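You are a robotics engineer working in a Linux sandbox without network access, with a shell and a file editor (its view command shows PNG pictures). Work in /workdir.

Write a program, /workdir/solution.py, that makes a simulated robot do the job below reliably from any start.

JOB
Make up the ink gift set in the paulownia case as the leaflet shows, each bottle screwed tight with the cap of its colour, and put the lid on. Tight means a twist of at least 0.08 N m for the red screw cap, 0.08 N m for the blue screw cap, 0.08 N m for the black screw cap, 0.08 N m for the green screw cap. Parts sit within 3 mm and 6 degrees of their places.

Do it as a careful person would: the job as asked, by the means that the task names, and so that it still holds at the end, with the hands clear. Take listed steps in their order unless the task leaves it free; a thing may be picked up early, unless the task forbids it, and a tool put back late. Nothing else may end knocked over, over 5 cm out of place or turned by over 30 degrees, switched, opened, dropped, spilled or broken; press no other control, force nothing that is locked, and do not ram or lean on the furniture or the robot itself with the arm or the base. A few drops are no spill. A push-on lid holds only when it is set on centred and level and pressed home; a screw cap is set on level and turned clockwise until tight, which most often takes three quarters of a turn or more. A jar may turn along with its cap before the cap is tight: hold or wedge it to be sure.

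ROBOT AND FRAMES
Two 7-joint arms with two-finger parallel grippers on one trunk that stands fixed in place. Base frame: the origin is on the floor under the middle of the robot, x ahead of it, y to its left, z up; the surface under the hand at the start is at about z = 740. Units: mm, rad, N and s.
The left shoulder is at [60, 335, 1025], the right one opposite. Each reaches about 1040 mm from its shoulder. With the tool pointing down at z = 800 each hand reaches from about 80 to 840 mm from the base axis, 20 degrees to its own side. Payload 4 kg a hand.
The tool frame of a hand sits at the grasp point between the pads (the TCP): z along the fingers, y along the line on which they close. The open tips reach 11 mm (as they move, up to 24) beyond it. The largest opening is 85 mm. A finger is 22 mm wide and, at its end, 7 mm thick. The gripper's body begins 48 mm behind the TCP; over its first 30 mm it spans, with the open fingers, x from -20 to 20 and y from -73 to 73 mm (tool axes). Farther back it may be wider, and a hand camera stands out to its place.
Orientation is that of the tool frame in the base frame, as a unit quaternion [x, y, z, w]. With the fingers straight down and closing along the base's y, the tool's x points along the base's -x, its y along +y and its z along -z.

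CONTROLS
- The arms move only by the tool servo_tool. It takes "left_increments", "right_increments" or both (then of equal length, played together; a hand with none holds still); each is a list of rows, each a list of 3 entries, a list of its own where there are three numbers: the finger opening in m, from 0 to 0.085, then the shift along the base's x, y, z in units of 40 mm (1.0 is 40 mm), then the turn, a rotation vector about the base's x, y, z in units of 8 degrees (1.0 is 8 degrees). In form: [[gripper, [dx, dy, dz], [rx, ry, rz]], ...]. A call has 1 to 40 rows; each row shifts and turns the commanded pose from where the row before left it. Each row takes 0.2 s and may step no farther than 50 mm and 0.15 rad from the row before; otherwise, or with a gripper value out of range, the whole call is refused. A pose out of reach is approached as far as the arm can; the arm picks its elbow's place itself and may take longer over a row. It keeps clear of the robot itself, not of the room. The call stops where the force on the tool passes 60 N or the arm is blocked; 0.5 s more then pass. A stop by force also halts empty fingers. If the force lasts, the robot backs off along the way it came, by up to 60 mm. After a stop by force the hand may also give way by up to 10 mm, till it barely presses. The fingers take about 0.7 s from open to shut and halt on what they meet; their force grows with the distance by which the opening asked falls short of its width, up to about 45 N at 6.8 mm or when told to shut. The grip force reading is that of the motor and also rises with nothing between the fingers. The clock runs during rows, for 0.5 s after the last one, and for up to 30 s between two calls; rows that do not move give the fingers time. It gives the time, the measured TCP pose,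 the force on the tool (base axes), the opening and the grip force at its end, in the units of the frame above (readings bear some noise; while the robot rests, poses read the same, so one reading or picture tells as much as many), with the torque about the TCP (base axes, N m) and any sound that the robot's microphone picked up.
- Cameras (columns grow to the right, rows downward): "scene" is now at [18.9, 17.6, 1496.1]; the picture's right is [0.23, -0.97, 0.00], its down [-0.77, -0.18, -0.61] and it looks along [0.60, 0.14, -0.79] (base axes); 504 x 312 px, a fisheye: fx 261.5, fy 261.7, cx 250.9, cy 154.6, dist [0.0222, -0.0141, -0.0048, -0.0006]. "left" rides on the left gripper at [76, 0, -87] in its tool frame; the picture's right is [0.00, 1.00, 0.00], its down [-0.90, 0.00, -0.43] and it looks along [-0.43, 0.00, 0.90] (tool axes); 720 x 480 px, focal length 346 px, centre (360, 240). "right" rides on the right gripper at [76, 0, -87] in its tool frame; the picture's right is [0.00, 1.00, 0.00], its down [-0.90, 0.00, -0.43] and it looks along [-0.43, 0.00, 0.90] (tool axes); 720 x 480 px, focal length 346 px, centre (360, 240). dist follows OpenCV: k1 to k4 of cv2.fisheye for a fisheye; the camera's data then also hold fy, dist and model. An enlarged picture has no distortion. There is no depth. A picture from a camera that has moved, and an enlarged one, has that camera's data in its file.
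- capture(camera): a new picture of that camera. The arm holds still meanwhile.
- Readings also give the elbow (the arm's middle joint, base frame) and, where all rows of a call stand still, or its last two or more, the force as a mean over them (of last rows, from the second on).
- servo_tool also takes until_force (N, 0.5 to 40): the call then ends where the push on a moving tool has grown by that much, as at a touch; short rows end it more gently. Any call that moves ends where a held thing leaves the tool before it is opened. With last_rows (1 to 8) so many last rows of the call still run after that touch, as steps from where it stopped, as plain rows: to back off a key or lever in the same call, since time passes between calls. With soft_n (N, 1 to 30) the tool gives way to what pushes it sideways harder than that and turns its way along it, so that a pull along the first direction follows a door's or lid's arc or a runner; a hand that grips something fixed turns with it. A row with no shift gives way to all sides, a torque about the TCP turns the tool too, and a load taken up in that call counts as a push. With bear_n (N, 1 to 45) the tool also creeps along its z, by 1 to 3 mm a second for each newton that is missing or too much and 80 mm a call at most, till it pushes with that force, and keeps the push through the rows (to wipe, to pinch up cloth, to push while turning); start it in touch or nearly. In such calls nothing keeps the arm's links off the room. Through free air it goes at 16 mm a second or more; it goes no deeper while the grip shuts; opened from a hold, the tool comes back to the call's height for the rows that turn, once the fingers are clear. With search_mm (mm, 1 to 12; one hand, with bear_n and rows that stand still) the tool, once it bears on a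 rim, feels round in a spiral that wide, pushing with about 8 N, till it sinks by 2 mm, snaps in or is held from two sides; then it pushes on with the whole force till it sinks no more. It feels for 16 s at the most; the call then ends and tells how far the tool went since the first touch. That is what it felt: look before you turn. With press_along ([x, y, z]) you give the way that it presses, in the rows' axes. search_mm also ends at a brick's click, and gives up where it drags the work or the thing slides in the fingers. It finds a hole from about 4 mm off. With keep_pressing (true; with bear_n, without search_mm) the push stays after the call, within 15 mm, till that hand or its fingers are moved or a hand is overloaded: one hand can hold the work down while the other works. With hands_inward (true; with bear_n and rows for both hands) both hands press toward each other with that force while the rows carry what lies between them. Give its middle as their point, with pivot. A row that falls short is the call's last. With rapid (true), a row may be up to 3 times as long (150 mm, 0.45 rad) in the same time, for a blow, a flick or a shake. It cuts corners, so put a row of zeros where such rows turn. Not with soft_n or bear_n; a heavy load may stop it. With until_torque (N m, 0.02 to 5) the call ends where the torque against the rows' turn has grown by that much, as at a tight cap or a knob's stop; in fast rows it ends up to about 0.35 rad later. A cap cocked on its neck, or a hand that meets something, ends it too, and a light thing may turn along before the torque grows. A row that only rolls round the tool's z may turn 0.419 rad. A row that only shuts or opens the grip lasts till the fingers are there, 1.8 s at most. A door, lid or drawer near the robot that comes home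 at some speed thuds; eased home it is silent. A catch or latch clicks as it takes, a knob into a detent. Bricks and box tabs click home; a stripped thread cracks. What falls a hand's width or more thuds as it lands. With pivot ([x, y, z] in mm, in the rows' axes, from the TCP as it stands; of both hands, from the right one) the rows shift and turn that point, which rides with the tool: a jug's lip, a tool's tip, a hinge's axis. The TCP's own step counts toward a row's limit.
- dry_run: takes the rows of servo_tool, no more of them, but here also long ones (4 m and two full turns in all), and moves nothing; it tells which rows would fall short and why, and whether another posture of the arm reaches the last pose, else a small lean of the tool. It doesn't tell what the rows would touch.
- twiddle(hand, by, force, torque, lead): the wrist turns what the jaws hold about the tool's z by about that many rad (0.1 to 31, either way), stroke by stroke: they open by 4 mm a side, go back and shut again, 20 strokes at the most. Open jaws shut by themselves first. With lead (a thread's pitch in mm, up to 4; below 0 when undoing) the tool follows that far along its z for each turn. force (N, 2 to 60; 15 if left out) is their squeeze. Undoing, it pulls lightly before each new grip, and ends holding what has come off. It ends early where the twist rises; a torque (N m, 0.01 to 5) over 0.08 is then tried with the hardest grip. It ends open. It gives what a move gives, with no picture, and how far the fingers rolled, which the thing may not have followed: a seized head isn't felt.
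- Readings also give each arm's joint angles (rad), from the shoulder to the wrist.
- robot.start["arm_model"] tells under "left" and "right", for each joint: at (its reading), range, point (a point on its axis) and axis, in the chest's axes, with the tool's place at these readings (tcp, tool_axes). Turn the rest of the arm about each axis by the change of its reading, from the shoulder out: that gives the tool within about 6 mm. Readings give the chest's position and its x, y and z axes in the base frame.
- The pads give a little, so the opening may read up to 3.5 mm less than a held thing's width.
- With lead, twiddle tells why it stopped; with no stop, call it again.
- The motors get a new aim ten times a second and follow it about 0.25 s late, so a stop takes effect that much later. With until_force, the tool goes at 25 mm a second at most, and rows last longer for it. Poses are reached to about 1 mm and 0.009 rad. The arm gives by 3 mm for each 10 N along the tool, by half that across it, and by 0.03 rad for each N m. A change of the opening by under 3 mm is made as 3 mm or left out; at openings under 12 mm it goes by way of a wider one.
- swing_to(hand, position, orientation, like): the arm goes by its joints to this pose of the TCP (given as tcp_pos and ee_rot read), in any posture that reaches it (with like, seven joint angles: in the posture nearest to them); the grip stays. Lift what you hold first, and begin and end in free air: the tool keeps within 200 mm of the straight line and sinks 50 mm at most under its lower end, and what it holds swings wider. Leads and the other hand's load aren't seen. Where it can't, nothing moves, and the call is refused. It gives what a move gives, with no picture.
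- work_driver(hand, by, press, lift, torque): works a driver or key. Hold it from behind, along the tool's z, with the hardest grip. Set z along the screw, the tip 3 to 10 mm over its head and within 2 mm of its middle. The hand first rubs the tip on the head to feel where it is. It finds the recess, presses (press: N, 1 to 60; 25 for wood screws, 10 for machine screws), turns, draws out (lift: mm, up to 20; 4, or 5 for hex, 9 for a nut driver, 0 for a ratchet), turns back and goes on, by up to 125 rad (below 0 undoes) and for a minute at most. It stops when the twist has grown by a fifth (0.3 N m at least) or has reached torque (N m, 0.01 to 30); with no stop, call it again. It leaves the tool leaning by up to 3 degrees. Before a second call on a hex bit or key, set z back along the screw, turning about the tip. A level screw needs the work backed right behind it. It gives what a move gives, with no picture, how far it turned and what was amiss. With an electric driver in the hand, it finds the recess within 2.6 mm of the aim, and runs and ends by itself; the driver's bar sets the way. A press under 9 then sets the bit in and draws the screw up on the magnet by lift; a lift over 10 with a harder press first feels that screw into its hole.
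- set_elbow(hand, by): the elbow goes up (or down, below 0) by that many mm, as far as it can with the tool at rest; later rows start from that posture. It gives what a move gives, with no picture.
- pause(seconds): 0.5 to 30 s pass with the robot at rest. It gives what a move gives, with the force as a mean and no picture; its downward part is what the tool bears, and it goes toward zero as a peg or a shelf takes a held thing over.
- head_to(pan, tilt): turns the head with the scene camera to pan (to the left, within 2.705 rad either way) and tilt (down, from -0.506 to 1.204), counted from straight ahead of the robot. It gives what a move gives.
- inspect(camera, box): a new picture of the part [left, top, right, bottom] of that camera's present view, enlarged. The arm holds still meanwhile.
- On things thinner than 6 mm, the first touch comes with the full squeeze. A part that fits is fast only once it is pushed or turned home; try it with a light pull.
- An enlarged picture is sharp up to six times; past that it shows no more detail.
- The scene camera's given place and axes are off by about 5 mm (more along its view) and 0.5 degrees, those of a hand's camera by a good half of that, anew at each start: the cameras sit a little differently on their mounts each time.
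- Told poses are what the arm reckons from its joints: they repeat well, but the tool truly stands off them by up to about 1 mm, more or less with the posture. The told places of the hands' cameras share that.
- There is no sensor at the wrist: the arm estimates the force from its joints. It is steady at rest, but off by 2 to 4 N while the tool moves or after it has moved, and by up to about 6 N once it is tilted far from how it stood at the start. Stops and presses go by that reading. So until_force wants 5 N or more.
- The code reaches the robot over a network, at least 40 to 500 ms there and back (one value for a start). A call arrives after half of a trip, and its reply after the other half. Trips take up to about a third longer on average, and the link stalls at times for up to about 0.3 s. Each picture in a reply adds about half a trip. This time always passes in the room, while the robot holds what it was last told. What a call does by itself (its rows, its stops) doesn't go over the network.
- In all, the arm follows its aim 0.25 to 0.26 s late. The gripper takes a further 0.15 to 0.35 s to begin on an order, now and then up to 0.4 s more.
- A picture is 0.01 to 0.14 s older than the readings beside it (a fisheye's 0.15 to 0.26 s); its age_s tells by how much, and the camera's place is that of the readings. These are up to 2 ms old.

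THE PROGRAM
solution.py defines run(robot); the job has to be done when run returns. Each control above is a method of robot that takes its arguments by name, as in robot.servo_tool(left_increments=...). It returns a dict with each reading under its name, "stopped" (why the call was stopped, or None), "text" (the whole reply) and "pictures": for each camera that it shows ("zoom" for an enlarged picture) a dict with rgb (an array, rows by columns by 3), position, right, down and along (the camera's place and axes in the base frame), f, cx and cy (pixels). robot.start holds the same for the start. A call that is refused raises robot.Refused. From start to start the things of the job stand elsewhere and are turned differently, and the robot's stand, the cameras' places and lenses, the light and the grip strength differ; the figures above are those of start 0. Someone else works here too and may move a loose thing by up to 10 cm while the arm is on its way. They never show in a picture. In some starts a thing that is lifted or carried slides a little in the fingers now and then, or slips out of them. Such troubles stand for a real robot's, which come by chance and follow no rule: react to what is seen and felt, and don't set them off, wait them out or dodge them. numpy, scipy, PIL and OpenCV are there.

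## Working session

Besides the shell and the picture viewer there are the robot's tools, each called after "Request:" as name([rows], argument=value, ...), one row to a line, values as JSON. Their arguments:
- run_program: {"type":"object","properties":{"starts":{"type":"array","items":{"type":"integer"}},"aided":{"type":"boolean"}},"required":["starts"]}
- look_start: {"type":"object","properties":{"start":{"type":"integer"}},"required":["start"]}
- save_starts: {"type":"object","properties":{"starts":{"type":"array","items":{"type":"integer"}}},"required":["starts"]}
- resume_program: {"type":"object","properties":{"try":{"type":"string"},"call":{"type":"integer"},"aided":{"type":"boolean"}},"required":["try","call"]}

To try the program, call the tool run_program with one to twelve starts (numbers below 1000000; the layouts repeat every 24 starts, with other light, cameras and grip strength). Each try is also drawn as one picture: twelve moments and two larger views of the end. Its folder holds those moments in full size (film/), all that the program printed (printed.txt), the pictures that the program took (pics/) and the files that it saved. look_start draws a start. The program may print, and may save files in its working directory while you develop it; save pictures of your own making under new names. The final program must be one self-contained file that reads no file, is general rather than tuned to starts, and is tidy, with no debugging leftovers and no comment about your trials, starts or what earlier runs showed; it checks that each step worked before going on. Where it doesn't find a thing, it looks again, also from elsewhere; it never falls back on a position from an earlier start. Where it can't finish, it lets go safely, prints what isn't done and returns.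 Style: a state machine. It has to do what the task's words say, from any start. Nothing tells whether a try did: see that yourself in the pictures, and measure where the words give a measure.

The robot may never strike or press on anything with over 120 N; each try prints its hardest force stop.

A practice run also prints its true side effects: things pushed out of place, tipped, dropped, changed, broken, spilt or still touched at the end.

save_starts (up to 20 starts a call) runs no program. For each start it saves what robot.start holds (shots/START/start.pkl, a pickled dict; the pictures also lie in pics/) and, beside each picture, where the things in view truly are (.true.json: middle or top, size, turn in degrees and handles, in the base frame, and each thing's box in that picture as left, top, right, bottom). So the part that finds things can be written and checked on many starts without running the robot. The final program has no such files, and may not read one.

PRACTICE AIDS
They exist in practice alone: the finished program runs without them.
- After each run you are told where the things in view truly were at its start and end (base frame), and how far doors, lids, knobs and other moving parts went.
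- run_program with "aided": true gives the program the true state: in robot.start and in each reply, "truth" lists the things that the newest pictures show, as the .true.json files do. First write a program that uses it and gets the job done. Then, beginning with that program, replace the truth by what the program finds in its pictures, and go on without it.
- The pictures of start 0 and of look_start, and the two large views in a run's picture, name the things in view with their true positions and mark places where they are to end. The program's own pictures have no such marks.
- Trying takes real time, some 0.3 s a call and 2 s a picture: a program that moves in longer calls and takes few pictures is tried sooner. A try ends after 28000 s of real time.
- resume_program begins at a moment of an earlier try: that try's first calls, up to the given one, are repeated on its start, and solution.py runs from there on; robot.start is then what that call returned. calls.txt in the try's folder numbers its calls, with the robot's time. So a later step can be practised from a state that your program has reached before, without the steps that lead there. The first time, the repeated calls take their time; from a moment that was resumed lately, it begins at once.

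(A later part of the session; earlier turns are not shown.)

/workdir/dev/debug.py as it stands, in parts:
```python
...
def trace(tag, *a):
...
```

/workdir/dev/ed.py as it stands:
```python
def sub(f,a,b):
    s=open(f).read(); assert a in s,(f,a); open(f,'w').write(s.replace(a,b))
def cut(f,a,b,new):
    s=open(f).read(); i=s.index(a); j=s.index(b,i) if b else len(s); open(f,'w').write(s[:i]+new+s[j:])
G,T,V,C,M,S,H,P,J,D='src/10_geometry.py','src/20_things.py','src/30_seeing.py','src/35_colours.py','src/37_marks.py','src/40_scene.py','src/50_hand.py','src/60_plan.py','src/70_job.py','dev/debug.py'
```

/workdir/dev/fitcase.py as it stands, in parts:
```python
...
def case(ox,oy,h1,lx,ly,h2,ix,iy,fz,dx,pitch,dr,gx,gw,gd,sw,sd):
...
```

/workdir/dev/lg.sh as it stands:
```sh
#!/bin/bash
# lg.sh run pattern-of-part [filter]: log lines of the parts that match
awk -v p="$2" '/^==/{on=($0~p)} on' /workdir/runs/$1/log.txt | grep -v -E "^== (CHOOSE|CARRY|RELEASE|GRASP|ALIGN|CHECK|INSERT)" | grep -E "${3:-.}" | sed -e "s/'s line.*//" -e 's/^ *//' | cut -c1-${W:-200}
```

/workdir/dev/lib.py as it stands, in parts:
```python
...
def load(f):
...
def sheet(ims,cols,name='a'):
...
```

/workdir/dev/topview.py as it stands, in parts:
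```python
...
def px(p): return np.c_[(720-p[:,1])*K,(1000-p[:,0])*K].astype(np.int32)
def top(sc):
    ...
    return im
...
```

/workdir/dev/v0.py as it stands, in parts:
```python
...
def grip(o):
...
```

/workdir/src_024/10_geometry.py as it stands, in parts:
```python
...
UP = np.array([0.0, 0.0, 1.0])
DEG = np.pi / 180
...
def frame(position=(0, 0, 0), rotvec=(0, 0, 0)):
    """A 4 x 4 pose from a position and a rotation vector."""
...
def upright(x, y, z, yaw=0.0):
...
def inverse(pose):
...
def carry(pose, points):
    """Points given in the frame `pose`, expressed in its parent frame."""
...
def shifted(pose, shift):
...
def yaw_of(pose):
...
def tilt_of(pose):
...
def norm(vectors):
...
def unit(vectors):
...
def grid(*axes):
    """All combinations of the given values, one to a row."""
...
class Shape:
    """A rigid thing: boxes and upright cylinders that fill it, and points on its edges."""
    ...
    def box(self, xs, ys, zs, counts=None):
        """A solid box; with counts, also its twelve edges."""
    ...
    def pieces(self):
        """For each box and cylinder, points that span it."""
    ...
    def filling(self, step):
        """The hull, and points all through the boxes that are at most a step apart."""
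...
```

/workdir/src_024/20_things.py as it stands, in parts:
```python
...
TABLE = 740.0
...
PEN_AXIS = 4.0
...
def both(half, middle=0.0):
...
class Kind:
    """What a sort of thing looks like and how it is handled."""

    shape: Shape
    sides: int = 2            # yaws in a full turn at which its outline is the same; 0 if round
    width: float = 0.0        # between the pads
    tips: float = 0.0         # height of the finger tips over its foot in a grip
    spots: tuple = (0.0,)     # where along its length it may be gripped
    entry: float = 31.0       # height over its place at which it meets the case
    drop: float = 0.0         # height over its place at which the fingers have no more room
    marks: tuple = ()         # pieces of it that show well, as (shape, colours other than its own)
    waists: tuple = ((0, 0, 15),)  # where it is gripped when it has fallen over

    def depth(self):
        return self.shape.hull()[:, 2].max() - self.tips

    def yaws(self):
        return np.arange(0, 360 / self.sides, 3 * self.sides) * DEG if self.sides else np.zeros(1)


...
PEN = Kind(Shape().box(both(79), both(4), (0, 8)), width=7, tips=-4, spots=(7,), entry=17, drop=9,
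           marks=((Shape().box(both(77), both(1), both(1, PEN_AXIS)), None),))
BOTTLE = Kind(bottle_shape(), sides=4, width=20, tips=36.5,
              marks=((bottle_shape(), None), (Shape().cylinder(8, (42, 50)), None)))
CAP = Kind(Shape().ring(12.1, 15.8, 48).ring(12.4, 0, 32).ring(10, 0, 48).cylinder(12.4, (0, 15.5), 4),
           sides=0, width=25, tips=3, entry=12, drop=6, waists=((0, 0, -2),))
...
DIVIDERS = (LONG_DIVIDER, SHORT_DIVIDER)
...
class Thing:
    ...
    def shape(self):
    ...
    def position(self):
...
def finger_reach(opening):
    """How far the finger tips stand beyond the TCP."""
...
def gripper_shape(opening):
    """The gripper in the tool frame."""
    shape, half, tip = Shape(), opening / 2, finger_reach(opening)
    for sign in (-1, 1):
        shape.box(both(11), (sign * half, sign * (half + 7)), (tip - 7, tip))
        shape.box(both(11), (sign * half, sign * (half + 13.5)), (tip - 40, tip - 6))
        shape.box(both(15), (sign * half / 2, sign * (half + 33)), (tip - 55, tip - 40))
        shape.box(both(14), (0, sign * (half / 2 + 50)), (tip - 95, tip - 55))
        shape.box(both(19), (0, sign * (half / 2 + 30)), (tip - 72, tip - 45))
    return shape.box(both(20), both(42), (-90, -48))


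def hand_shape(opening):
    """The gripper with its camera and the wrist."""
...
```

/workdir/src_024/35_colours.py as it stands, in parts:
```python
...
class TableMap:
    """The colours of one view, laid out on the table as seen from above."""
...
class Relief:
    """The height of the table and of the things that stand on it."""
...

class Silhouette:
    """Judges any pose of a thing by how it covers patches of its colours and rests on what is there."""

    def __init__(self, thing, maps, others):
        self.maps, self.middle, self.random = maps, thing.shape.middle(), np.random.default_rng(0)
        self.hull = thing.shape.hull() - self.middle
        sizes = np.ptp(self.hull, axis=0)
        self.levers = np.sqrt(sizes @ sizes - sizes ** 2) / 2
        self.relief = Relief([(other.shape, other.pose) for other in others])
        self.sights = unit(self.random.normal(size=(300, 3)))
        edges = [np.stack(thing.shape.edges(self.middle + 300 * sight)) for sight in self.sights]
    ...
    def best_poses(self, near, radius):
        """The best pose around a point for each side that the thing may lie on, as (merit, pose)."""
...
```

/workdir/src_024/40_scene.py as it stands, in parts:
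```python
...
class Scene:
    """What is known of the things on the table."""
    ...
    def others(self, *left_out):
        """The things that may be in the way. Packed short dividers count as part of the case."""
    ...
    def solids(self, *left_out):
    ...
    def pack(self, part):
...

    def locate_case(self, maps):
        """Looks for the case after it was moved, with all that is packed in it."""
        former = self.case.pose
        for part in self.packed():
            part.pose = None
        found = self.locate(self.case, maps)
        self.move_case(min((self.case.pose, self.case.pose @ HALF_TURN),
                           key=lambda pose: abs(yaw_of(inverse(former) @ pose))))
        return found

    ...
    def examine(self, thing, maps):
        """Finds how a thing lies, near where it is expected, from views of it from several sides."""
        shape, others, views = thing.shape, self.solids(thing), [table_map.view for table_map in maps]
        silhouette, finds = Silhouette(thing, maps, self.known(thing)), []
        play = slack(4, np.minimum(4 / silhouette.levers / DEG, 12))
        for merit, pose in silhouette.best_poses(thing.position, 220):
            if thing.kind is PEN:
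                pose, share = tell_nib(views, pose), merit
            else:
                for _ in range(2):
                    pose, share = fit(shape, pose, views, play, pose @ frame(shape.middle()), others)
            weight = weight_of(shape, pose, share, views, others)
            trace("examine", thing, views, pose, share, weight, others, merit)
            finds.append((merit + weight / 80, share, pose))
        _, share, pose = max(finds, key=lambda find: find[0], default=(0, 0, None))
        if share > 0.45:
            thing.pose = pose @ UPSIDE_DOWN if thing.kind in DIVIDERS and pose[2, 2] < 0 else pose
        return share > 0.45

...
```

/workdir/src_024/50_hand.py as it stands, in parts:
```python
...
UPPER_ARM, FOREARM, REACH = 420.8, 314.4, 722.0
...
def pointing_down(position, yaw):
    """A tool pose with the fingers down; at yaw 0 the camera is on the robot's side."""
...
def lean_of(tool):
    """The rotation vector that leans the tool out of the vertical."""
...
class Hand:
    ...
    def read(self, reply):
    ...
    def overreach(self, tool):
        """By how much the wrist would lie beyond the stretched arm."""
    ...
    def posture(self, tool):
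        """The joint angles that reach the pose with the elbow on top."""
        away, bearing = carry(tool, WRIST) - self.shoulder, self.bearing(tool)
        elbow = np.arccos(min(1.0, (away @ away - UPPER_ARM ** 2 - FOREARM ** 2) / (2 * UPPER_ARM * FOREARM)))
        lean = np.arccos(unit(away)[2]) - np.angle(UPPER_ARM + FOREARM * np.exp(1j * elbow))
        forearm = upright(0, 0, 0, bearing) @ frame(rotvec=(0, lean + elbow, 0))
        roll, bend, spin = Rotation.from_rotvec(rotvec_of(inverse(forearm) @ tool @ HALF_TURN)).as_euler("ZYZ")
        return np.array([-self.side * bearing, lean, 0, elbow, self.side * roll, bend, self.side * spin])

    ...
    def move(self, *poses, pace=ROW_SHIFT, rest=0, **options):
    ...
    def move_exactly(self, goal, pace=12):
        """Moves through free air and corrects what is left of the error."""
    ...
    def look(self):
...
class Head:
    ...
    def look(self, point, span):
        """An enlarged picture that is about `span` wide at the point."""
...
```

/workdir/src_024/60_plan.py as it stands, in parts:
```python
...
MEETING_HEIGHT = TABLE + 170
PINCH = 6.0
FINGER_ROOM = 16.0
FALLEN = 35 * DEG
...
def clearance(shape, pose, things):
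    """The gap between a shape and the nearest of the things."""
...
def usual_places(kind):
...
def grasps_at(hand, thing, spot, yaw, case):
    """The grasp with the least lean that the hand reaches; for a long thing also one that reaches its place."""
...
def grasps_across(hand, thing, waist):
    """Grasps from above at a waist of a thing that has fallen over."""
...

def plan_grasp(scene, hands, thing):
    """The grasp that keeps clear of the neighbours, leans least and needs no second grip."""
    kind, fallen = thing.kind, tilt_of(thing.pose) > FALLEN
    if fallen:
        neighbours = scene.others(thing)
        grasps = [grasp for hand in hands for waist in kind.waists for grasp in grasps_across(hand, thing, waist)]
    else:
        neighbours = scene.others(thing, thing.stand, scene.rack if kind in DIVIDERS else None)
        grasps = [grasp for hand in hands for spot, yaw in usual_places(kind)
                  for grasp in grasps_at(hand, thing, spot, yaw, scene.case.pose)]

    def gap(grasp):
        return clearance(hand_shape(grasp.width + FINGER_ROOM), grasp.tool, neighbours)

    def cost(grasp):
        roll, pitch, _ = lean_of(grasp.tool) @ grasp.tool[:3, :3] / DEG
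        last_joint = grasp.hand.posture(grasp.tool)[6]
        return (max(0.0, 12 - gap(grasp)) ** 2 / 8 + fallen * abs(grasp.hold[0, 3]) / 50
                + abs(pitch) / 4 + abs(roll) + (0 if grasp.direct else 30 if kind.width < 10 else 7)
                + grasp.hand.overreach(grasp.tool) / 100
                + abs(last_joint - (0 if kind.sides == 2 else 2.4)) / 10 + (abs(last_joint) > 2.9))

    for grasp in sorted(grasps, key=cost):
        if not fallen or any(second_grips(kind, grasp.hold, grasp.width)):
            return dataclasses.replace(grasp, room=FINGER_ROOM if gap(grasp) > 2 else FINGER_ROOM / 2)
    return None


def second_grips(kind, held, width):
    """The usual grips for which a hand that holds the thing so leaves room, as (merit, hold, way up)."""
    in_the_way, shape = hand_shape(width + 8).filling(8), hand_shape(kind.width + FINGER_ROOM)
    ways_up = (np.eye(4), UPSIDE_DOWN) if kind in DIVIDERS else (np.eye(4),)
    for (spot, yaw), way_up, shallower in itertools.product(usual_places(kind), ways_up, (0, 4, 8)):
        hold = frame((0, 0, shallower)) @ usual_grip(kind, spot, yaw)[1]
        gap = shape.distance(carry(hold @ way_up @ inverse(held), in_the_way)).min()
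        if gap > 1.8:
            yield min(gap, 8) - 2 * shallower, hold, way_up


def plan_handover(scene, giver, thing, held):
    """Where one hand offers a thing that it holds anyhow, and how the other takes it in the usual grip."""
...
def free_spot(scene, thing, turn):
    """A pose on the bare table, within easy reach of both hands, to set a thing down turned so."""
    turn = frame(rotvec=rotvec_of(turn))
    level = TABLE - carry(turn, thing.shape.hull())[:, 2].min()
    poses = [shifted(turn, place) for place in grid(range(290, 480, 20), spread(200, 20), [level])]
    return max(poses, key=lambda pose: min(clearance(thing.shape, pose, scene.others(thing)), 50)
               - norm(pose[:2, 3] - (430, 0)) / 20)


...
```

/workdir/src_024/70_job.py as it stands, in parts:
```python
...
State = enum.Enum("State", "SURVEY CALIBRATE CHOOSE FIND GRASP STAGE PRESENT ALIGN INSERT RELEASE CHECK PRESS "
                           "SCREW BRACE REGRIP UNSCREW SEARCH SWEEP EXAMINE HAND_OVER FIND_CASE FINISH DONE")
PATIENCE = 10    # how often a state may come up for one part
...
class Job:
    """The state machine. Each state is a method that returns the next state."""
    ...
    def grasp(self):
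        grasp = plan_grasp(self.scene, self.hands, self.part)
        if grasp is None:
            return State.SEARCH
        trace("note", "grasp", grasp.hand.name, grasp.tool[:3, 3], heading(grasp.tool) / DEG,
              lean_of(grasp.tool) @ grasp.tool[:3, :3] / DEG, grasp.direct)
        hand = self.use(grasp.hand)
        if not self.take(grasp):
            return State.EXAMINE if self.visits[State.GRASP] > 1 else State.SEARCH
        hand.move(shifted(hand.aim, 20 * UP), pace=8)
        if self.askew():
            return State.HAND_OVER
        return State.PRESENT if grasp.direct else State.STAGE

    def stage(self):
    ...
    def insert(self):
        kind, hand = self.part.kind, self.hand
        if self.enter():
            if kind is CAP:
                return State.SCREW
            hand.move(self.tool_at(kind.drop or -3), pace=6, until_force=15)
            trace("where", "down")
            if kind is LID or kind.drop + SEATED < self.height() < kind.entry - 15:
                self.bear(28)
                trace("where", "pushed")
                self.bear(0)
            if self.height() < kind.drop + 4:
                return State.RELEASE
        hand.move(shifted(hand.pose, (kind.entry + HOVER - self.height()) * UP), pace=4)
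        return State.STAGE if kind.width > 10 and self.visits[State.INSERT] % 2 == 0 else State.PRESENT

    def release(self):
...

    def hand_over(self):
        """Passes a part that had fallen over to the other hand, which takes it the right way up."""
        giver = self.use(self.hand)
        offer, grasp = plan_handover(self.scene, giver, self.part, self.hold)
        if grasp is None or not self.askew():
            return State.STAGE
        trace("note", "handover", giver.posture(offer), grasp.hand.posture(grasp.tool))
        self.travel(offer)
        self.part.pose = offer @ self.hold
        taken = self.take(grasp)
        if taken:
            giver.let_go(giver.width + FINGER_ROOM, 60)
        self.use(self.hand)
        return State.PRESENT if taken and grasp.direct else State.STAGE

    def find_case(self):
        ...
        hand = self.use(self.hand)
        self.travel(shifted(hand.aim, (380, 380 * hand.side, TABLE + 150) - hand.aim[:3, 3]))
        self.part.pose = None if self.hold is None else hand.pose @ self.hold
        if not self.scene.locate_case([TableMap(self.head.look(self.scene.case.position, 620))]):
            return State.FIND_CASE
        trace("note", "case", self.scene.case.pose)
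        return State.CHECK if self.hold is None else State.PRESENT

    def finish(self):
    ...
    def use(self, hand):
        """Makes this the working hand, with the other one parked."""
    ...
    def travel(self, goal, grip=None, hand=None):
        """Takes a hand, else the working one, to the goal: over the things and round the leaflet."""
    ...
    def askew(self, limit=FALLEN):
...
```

```bash
cd /workdir; W=150 dev/lg.sh 024_start47 "black cap" | grep -v -E "^(rough|register|ends|seated|front|slots|orient|stopped)" | sed -n '8,42p'
```

```text
SLIP [608.7 -57.4 815.4 0.06 0.30 -93.4]
== EXAMINE black cap call 1014 t 1793
swing right [0.80 0.96 0.96 1.03 -0.74 1.46 -1.01] [0.43 0.81 0.01 0.91 -0.01 1.43 -1.41]
TRUTH black screw cap [456.0, -49.0, 748.0] 128.00 180
examine 2.27 0.54 9 [468.5 -46.0 749.9] tilt 79 T:[5.06 1.45 3.41] yaw 145.7 tilt 180 d353
examine 2.26 0.93 58 [455.6 -49.4 740.3] tilt 3 T:[0.02 -0.13 -0.01] yaw 100.9 tilt 180 d354
examine 2.23 0.84 12 [615.8 -2.71 768.0] tilt 95 T:[12.5 4.87 -2.64] yaw -17.1 tilt 0 d355
examine 2.23 0.94 60 [455.6 -49.4 740.1] tilt 3 T:[-0.06 -0.16 -0.20] yaw 99.0 tilt 180 d356
examine 2.19 0.55 10 [467.2 -44.8 748.7] tilt 78 T:[4.04 1.52 2.31] yaw 77.8 tilt 180 d357
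examine 2.09 0.54 8 [467.1 -46.6 749.2] tilt 82 T:[3.51 1.23 2.23] yaw 150.8 tilt 180 d358
examine 2.09 0.57 16 [467.2 -46.7 748.8] tilt 82 T:[3.65 1.06 1.87] yaw 62.0 tilt 180 d359
examine 2.03 0.56 15 [467.7 -46.6 749.5] tilt 82 T:[4.07 1.24 2.58] yaw -29.8 tilt 180 d360
examine 1.79 0.63 24 [607.2 -56.4 790.5] tilt 170 T:[-2.95 -1.19 12.9] yaw 88.2 tilt 0 d361
examine 1.79 0.62 16 [607.7 -56.1 787.8] tilt 160 T:[-3.86 0.21 10.5] yaw 103.8 tilt 0 d362
grasp right [457.0 -48.6 766.8] 18.92 [0.53 3.46 0.00] True
refine [0.16 0.04 -0.23 0.00 -0.00 0.04] 0.72 T:[-0.07 -0.29 -0.23] yaw 101.0 tilt 180 d363
closed 24.80 [-1.30 -0.40 1.30] [0.00 0.16 -0.08 -0.09 0.21 0.04]
== PRESENT black cap call 1037 t 1842
anchor [-0.38 0.78 -0.45 0.14 -0.01 0.16] 0.94 d364
inhand [0.69 0.26 0.23 -0.00 -0.00 0.00] 0.74 T:[0.69 -0.42 -0.90] yaw -17.2 tilt 176 d365
inhand [-0.43 0.27 -1.11 -0.00 0.01 0.00] 0.78 T:[-0.42 -0.43 0.45] yaw -17.2 tilt 176 d367
inhand [0.45 0.25 -0.75 -0.00 -6.16 -0.00] 0.78 T:[0.05 -0.42 0.09] yaw -17.2 tilt 176 d369
anchor [0.13 -0.44 -0.43 0.21 -0.03 -0.01] 0.94 d371
inhand [0.33 0.11 -0.04 0.01 -0.00 -0.00] 0.71 T:[0.41 -0.23 -0.96] yaw -17.2 tilt 177 d372
inhand [0.45 0.12 -0.11 0.01 -0.01 0.00] 0.70 T:[0.54 -0.23 -0.89] yaw -17.2 tilt 177 d374
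dip 13.16 [-0.45 0.60 13.1 0.18 0.03 0.08] [-3.50 -2.60 6.30] [0.41 -0.32 0.02]
wiggled 13.34 [-0.44 -0.31 13.3 -0.04 -0.09 -0.04] [-1.90 -0.80 4.50] [0.45 -0.04 -0.03]
dip 13.27 [-0.47 0.20 13.2 0.18 -0.08 -0.04] [-2.50 -1.40 8.80] [0.44 -0.07 -0.04]
dip 13.09 [-0.14 0.32 13.0 0.16 0.26 -0.04] [-1.40 -2.00 5.90] [0.39 -0.01 0.00]
wiggled 13.17 [0.13 0.07 13.1 -0.17 0.13 0.19] [-2.50 -1.90 4.00] [0.38 -0.26 -0.02]
dip 13.05 [-0.21 0.61 13.0 -0.06 0.14 0.19] [-3.30 -2.20 6.70] [0.39 -0.28 -0.02]
dip 13.05 [0.48 1.04 13.0 -0.06 0.13 -0.38] [-3.10 -1.50 7.00] [0.34 -0.35 -0.08]
wiggled 13.15 [0.41 0.69 13.1 0.07 -0.09 -0.38] [-2.20 -1.30 4.10] [0.21 -0.26 -0.08]
dip 13.07 [0.18 1.13 13.0 0.19 -0.08 -0.38] [-3.00 -1.50 6.80] [0.20 -0.25 -0.08]
dip 13.13 [0.13 -0.78 13.1 -0.05 0.02 0.19] [-2.80 -1.30 6.40] [0.23 -0.23 -0.12]
```

```bash
cd /workdir; export OMP_NUM_THREADS=1 OPENBLAS_NUM_THREADS=1; cat dev/t_plan.py; sed -n 1,22p dev/topview.py; python3 - <<'E'
import pickle
s=pickle.load(open('/workdir/shots/0/start.pkl','rb'))
for j in s['arm_model']['left']['joints'] if 'joints' in s['arm_model']['left'] else s['arm_model']['left'].items(): print(j)
E
grep -B22 Traceback runs/024_start36/log.txt | grep -E "grasp|TRUTH|refine|closed"; grep -A12 Traceback runs/024_start36/log.txt | grep "line"
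```

```text
exec(open('/workdir/dev/topview.py').read().split("if __name__")[0])
class R: start=pickle.load(open('/workdir/shots/0/start.pkl','rb'))
job=Job(R); ims=[]
for r in sorted(glob.glob('/workdir/runs/019*'))[:9]:
    r=os.path.basename(r); sc=job.scene=scene_of(r); im=top(sc); t=time.time(); info=[]
    for part in sc.parts:
        if part.kind is PEN: part.pose=sc.rest.pose@PEN_ON_REST
        if part.pose is None: continue
        g=plan_grasp(sc,job.hands,part); h=job.hand=g.hand; job.part=part; job.hold=g.hold; h.aim=g.tool; h.joints=h.posture(g.tool)
        info.append('%s%s%.0f'%(h.name[0],'' if g.direct else '*',norm(lean_of(g.tool))/DEG))
        job.target=sc.case.pose@part.place
        if part.kind is SHORT_DIVIDER: job.target=shifted(job.target,(-120,0,20))
        if not g.direct: job.target=free_spot(sc,part,part.pose)
        h.follow=lambda route,pace: cv2.polylines(im,[px(np.array(route)[:,:3,3])],False,(200,0,200) if part.kind.sides!=2 else (0,0,255) if part.kind is SHORT_DIVIDER else (200,120,0),1)
        job.travel(job.tool_at(50)); sc.pack(part)
    print(r,round(time.time()-t,1),*info); ims.append(im)
sheet(ims,3,'routes')
exec(open('/workdir/dev/lib.py').read())
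def state_of(run,name='FIND'):
    for f in sorted(glob.glob(f'/workdir/runs/{run}/state*.pkl'),key=lambda f:int(f.split('state')[-1][:-4])):
        st=pickle.load(open(f,'rb'))
        if st['state']==name: return st
def scene_of(run):
    st=state_of(run); sc=Scene()
    for t,(p,k) in zip(sc.things,st['things']): t.pose=p
    return sc
K=0.42
def px(p): return np.c_[(720-p[:,1])*K,(1000-p[:,0])*K].astype(np.int32)
def top(sc):
    im=np.full((int(850*K),int(1420*K),3),235,np.uint8)
    for x in range(200,1001,100): cv2.line(im,tuple(px(np.array([[x,720]]))[0]),tuple(px(np.array([[x,-700]]))[0]),(210,210,210))
    for y in range(-700,701,100): cv2.line(im,tuple(px(np.array([[150,y]]))[0]),tuple(px(np.array([[1000,y]]))[0]),(210,210,210))
    for t in sc.others():
        c=dict(red=(0,0,220),blue=(220,0,0),black=(0,0,0),green=(0,160,0),case=(0,170,220),lid=(120,190,190),leaflet=(150,150,150)).get(t.name.split()[0],(30,80,130))
        cv2.polylines(im,[cv2.convexHull(px(carry(t.pose,t.shape.hull())))],True,c,2)
    return im
if __name__=='__main__':
    ims=[]
    for r in sorted(glob.glob('/workdir/runs/019*')):
('at', [0.03159, 0.4215, -0.72833, 1.4481, 0.2803, 1.37637, 2.37312])
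('range', [[-3.05433, 3.05433], [-2.19911, 2.19911], [-3.05433, 3.05433], [0.03491, 2.53073], [-3.05433, 3.05433], [-2.04204, 2.04204], [-3.05433, 3.05433]])
('point', [[60.0, 330.0, -128.4], [60.2, 335.4, 0.0], [146.4, 339.0, 192.0], [228.4, 331.7, 385.7], [371.3, 184.6, 347.5], [445.8, 112.1, 327.2], [445.8, 111.7, 159.8]])
('axis', [[0.0, 0.0, -1.0], [0.0316, 0.9995, 0.0], [0.4089, -0.0129, 0.9125], [0.6306, 0.7267, -0.2723], [0.7047, -0.6832, -0.1914], [0.696, 0.7181, -0.0008], [0.0008, -0.0019, -1.0]])
('slides', [False, False, False, False, False, False, False])
('tcp', [445.9, 111.4, 17.7])
('tool_axes', [[-1.0, 0.0013, -0.0008], [0.0013, 1.0, -0.0019], [0.0008, -0.0019, -1.0]])
   grasp right [335.3 -321.5 796.0] -45.00 [-0.00 -0.00 0.00] True
   refine [0.09 -0.01 0.15 -0.00 -0.00 -0.00] 0.88 T:[0.42 -0.53 -0.01] yaw 98.0 tilt 0 d409
   closed 40.90 [1.20 0.50 0.00] [-0.31 -0.01 0.36 -0.21 0.08 0.18]
   TRUTH porcelain rinse cup [314.0, -338.0, 760.0] -44.00 88
  File "solution.py", line 2202, in run
  File "solution.py", line 2111, in run
  File "solution.py", line 1567, in run
  File "solution.py", line 1647, in grasp
  File "solution.py", line 1457, in plan_grasp
```

```bash
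cd /workdir; W=170 dev/lg.sh 023_start45 "cup" | head -8; grep -l -E "falls? short|fell short" runs/02[34]*/log.txt; grep -h -E "falls? short|fell short|REFUSED|INTERR" runs/02[34]*/log.txt | cut -c1-160 | sort | uniq -c; python3 - <<'E'
import pickle
for k in (0,21,13,5):
    s=pickle.load(open(f'/workdir/shots/{k}/start.pkl','rb')); print(s['chest position'], s['chest axes'][0])
E
```

```text
== FIND cup call 1071 t 1915
locate cup 0.43/0.91 [277.0 -278.4] 0.15/0.14 [316.1 -272.3] T:[0.03 0.64 -0.27] yaw -116.0 tilt 0
grasp right [277.0 -278.4 795.9] -30.00 [-0.00 -0.00 -0.00] True
refine [0.21 0.32 -0.15 -0.00 -0.00 0.00] 0.86 T:[0.24 0.96 -0.42] yaw -116.0 tilt 0 d420
closed 41.70 [-0.50 -0.70 -0.10] [0.08 -0.20 0.07 0.08 -0.15 -0.16]
== PRESENT cup call 1090 t 1952
rough 0.87
anchor [0.19 -0.26 -0.76 0.04 0.04 0.05] 0.89 d421
[0.2, 0.0, 1024.8] [1.0, -0.0002, 0.0]
[0.1, -0.1, 1024.9] [1.0, -0.0002, 0.0]
[0.2, 0.0, 1024.7] [1.0, 0.0, 0.0]
[-0.1, 0.0, 1024.8] [1.0, -0.0002, 0.0]
```

```bash
cd /workdir; export OMP_NUM_THREADS=1 OPENBLAS_NUM_THREADS=1; cat > /tmp/e.py <<'E'
exec(open('/workdir/dev/ed.py').read())
sub(H,'''        elbow = np.arccos(min(1.0, (away @ away - UPPER_ARM ** 2 - FOREARM ** 2) / (2 * UPPER_ARM * FOREARM)))
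''','''        elbow = np.arccos(np.clip((away @ away - UPPER_ARM ** 2 - FOREARM ** 2) / (2 * UPPER_ARM * FOREARM), -1, 1))
''')
sub(T,'''        shape.box(both(15), (sign * half / 2, sign * (half + 33)), (tip - 55, tip - 40))
''','''        shape.box(both(11), (sign * half, sign * (half + 24)), (tip - 40, tip - 29))
        shape.box(both(15), (sign * half / 2, sign * (half + 33)), (tip - 55, tip - 40))
''')
sub(T,'''    waists: tuple = ((0, 0, 15),)  # where it is gripped when it has fallen over
''','''    waists: tuple = ((0, 0, 15),)  # where it is gripped when it has fallen over or is hemmed in
''')
sub(T,'''           marks=((Shape().box(both(77), both(1), both(1, PEN_AXIS)), None),))
''','''           marks=((Shape().box(both(77), both(1), both(1, PEN_AXIS)), None),),
           waists=grid((-35, -15, 7, 25), [0], [PEN_AXIS]))
''')
cut(P,'def plan_grasp(','def second_grips','''def plan_grasp(scene, hands, thing):
    """The grasp that keeps clear of the neighbours, leans least and needs no second grip."""
    kind, fallen = thing.kind, tilt_of(thing.pose) > FALLEN
    neighbours = scene.others(thing, thing.stand, scene.rack if kind in DIVIDERS and not fallen else None)
    usual = (grasp for hand in hands for spot, yaw in usual_places(kind) if not fallen
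             for grasp in grasps_at(hand, thing, spot, yaw, scene.case.pose))
    makeshift = (grasp for hand in hands for waist in kind.waists for grasp in grasps_across(hand, thing, waist))

    def gap(grasp, room=FINGER_ROOM):
        return clearance(hand_shape(grasp.width + room), grasp.tool, neighbours)

    def cost(grasp):
        roll, pitch, _ = lean_of(grasp.tool) @ grasp.tool[:3, :3] / DEG
        *_, elbow, _, bend, last_joint = grasp.hand.posture(grasp.tool)
        return (max(0.0, 12 - gap(grasp)) ** 2 / 8 + abs(grasp.hold[0, 3]) / 50
                + abs(pitch) / 4 + abs(roll) + (0 if grasp.direct else 30 if kind.width < 10 else 7)
                + grasp.hand.overreach(grasp.tool) / 100 + 50 * (elbow > 2.6 or bend > 2)
                + abs(last_joint - (0 if kind.sides == 2 else 2.4)) / 10 + (abs(last_joint) > 2.9))

    for grasps in (usual, makeshift):
        for grasp, room in itertools.product(sorted(grasps, key=cost), (FINGER_ROOM, FINGER_ROOM / 2)):
            if gap(grasp, room) > room / 4 - 2 and (not fallen or any(second_grips(kind, grasp.hold, grasp.width))):
                return dataclasses.replace(grasp, room=room)
    return None


def plan_nudge(scene, hands, thing):
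    """A push with shut fingers that brings a hemmed-in thing out into the open, as (hand, tool, shift)."""
    relief, fingers = Relief(scene.solids(thing)), gripper_shape(2).filling(8) * (1.15, 1, 1)
    middle = carry(thing.pose, thing.shape.middle())
    body = carry(thing.pose, thing.shape.filling(5)) - middle
    level = max(body[:, 2].min(), TABLE - middle[2]) + 2 + finger_reach(0)
    plans = []
    for yaw, aside in grid(yaw_of(thing.pose) + np.arange(0, 360, 5) * DEG, (0, -8, 8)):
        pushing = upright(*middle, yaw)
        ahead, across, _ = (body @ pushing[:3, :3]).T
        behind = ahead[np.abs(across - aside) < 14].min(initial=0) - 16
        tool = pushing @ pointing_down((behind, aside, level), np.pi / 2)
        shifts = np.arange(0, 170, 5)[:, None] * pushing[:3, 0]
        gaps = relief.gaps(np.vstack([carry(tool, fingers), middle + body / 3]) + shifts[:, None]).min(1)
        for hand, shift in itertools.product(hands, shifts[np.minimum.accumulate(gaps) > 0][6:]):
            if max(hand.overreach(shifted(tool, 50 * UP + end)) for end in (0, shift)) <= 0:
                merit = min(relief.room(middle + shift), 55) - norm(shift) / 10 - abs(aside) / 4
                plans.append((merit - norm(middle + shift - (*STAGING, TABLE)) / 20, hand, tool, shift))
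    return max(plans, key=lambda plan: plan[0], default=[None] * 4)[1:]


''')
sub(P,'PINCH = 6.0\n','STAGING = (430.0, 0.0)\nPINCH = 6.0\n')
sub(P,'norm(pose[:2, 3] - (430, 0))','norm(pose[:2, 3] - STAGING)')
sub(C,'''

class Silhouette:''','''
    def room(self, point):
        """How far the point is from the nearest of the things, as seen from above."""
        column, row = np.clip(point[:2] - self.corner, 0, np.array(self.heights.shape[::-1]) - 1).astype(int)
        return self.rooms[row, column]

    @functools.cached_property
    def rooms(self):
        return cv2.distanceTransform(np.uint8(self.heights == TABLE), cv2.DIST_L2, 5)


class Silhouette:''')
sub(S,'''        for merit, pose in silhouette.best_poses(thing.position, 220):
''','''        rough = silhouette.best_poses(thing.position, 220)
        for _, pose in rough[:1]:
            rough += silhouette.best_poses(carry(pose, shape.middle()), 40)
        for merit, pose in rough:
''')
sub(S,'''    def locate_case(self, maps):
        """Looks for the case after it was moved, with all that is packed in it."""
        former = self.case.pose
''','''    def locate_case(self, maps):
        """Looks for the case after it was moved, with all that is packed in it."""
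        former = self.case.pose
''')
cut(J,'        self.part.pose = None if self.hold is None','        trace("note", "case"','''        self.part.pose = None if self.hold is None else hand.pose @ self.hold
        found = self.scene.locate_case([TableMap(self.head.look(self.scene.case.position, 620))])
        self.part.pose = self.scene.case.pose @ self.part.place
        if not found:
            return State.FIND_CASE
''')
sub(J,'''        if grasp is None:
            return State.SEARCH
        trace("note", "grasp"''','''        if grasp is None:
            return State.NUDGE if self.last is State.EXAMINE else State.EXAMINE
        trace("note", "grasp"''')
sub(J,'''            return State.EXAMINE if self.visits[State.GRASP] > 1 else State.SEARCH
        hand.move(shifted(hand.aim, 20 * UP), pace=8)
        if self.askew():
            return State.HAND_OVER
        return State.PRESENT if grasp.direct else State.STAGE
''','''            return (State.NUDGE, State.SEARCH, State.EXAMINE, State.SEARCH)[self.visits[State.GRASP] % 4]
        shallow = (inverse(hand.pose) @ grasp.tool)[2, 3] > max(4.5, grasp.depth / 2)
        hand.move(shifted(hand.aim, 20 * UP), pace=8)
        if self.askew():
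            return State.HAND_OVER
        return State.PRESENT if grasp.direct and not shallow else State.STAGE
''')
sub(J,'''    def hand_over(self):''','''    def nudge(self):
        """Pushes a part that leaves the fingers no room out into the open."""
        hand, tool, shift = plan_nudge(self.scene, self.hands, self.part)
        if hand is None:
            return State.SEARCH
        trace("note", "nudge", hand.name, tool, shift)
        self.use(hand)
        self.travel(shifted(tool, 50 * UP), grip=0)
        hand.move_exactly(shifted(tool, 40 * UP))
        if hand.move(tool, pace=8, until_force=12):
            hand.move(shifted(tool, shift), pace=5, until_force=12)
        self.part.pose = shifted(self.part.pose, (hand.pose - tool)[:3, 3] * (1, 1, 0))
        hand.move(shifted(hand.aim, -5 * unit(shift)), pace=5)
        return State.EXAMINE

    def hand_over(self):''')
sub(J,'"SCREW BRACE REGRIP UNSCREW SEARCH SWEEP EXAMINE HAND_OVER FIND_CASE FINISH DONE")','"SCREW BRACE REGRIP UNSCREW SEARCH SWEEP EXAMINE NUDGE HAND_OVER FIND_CASE FINISH DONE")')
sub(J,'''        return State.STAGE if kind.width > 10 and self.visits[State.INSERT] % 2 == 0 else State.PRESENT
''','''        if kind is CAP and self.visits[State.EXAMINE] and self.visits[State.INSERT] % 3 == 2:
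            self.hold = self.hold @ frame(2 * kind.shape.middle(), (np.pi, 0, 0))  # it fell on its back
            hand.move(shifted(hand.aim, 30 * UP), pace=12)
            return State.HAND_OVER
        return State.STAGE if kind.width > 10 and self.visits[State.INSERT] % 2 == 0 else State.PRESENT
''')
E
python3 /tmp/e.py; cat > dev/t_nudge.py <<'E'
exec(open('/workdir/dev/topview.py').read().split("if __name__")[0])
class R: start=pickle.load(open('/workdir/shots/0/start.pkl','rb'))
job=Job(R); ims=[]; K=1.0
def load_state(run,call,name='GRASP'):
    fs=sorted((int(f.split('state')[-1][:-4]),f) for f in glob.glob(f'/workdir/runs/{run}/state*.pkl'))
    st=pickle.load(open(next(f for n,f in fs if n>call),'rb')); sc=Scene()
    for t,(p,k) in zip(sc.things,st['things']): t.pose=p
    for t,(p,k) in zip(sc.things,st['things']):
        if k: sc.pack(t)
    part=next(t for t in sc.parts if t.name==st['part']); part.stand=None; return sc,part
for a in sys.argv[1:]:
    r,k,c=a.split('.'); sc,part=load_state(f'{r}_start{k}',int(c)); t=time.time()
    g=plan_grasp(sc,job.hands,part); t1=time.time(); h,tool,shift=plan_nudge(sc,job.hands,part); im=top(sc)
    print(a,part.name,part.position,round(tilt_of(part.pose)/DEG),g and (g.hand.name,g.room,g.direct,g.hold[:3,3]),h and h.name,shift,'%.1f %.1f'%(t1-t,time.time()-t1))
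    if g:
        for b in gripper_shape(g.width+g.room).pieces(): cv2.polylines(im,[cv2.convexHull(px(carry(g.tool,b)))],True,(0,160,0),1)
    if h:
        cv2.polylines(im,[cv2.convexHull(px(carry(tool,grid(both(11),both(7),[20]))))],True,(255,0,255),1)
        cv2.arrowedLine(im,*map(tuple,px(np.array([tool[:3,3],tool[:3,3]+shift]))),(255,0,255),1)
    u,v=px(part.position[None])[0]; im=np.pad(im,((200,200),(200,200),(0,0)))[v:v+400,u:u+400].copy(); cv2.putText(im,a+' '+part.name,(2,14),0,0.5,(0,0,0)); ims.append(im)
sheet(ims,4)
E
python3 dev/t_nudge.py 024.36.411 024.41.636 024.42.339 024.43.417 024.47.503 024.38.292 024.41.66 024.41.299 024.42.63 024.44.559 024.44.593 024.36.1119; python3 dev/t_plan.py
```

```text
024.36.411 pen [632.94  92.34 741.6 ] 0 None left [  11.67 -139.51   -0.  ] 2.0 0.5
024.41.636 pen [624.77  -5.   741.24] 0 None left [ -5.9  -29.41  -0.  ] 2.3 0.3
024.42.339 pen [690.36  66.59 742.39] 0 None None None 0.9 0.3
024.43.417 pen [683.11 -45.61 741.34] 0 ('right', 16.0, False, array([-15.,   0.,  25.])) left [ -7.16 -29.13   0.  ] 0.6 0.3
024.47.503 pen [657.91  16.   742.83] 0 None right [ 0.25 95.    0.  ] 2.0 0.4
024.38.292 pen bed [ 611.03 -365.72  740.68] 1 ('right', 16.0, True, array([-36. ,   0. ,  38.8])) right [-41.36 159.73   0.  ] 0.0 1.0
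024.41.66 long divider [608.34  97.8  739.5 ] 1 ('left', 16.0, False, array([80.04,  0.  , 32.72])) left [ 13.55 -48.13   0.  ] 1.3 0.5
024.41.299 short divider 4 [623.32 146.54 763.49] 90 None left [-26.31 162.89   0.  ] 3.0 0.4
024.42.63 long divider [653.99 111.48 740.8 ] 47 None left [-4.29 59.85  0.  ] 0.0 0.5
024.44.559 pen bed [ 469.99 -131.63  739.06] 1 ('right', 16.0, False, array([99.98, -0.  , 29.  ])) left [-16.    25.38   0.  ] 1.4 1.1
024.44.593 pen bed [562.93  -1.38 758.89] 85 None None None 3.5 0.9
024.36.1119 cup [ 329.77 -320.38  760.15] 89 ('right', 16.0, False, array([15.  ,  0.  , 16.17])) right [10.37 28.15  0.  ] 1.1 0.8
019_start10 6.3 l0 l0 l0 l0 l0 r0 l0 l0 l0 l0 l0 r0 r0 r0 r0 r0 r*6
019_start11 6.7 l0 l0 l0 l0 l0 r0 l0 l0 l0 l*15 l0 r0 l0 r0 r*9 r0 r0
019_start12 7.2 l0 l0 l0 l0 l0 r0 l0 l*6 l0 l0 l0 r0 r*9 l0 l*3 r0 r0
019_start15 7.0 l0 l0 l0 l0 l0 r0 r0 l*9 l0 l0 l0 r0 r0 r0 r0 r0 r*12
019_start17 7.2 l0 l0 l0 l0 l0 r0 r0 l0 l0 l0 l0 r0 r0 r0 r0 r*6 r0
019_start19 8.7 l3 l0 l0 l0 l0 r0 r0 l0 l*3 l0 l0 r0 r*6 r0 r0 r0 r0
019_start20 6.5 l0 l0 l0 l0 l0 r0 l0 l*3 l0 l0 l0 l0 r0 r0 r0 r0 r0
019_start21 6.9 l0 l0 l0 l0 l0 r0 l0 r0 l0 l0 l0 r0 r0 r0 r0 r0 r0
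019_start22 6.6 l11 l0 l0 l3 l3 r0 r3 l0 l0 l0 l0 r0 r0 r0 r0 r0 r*12
```

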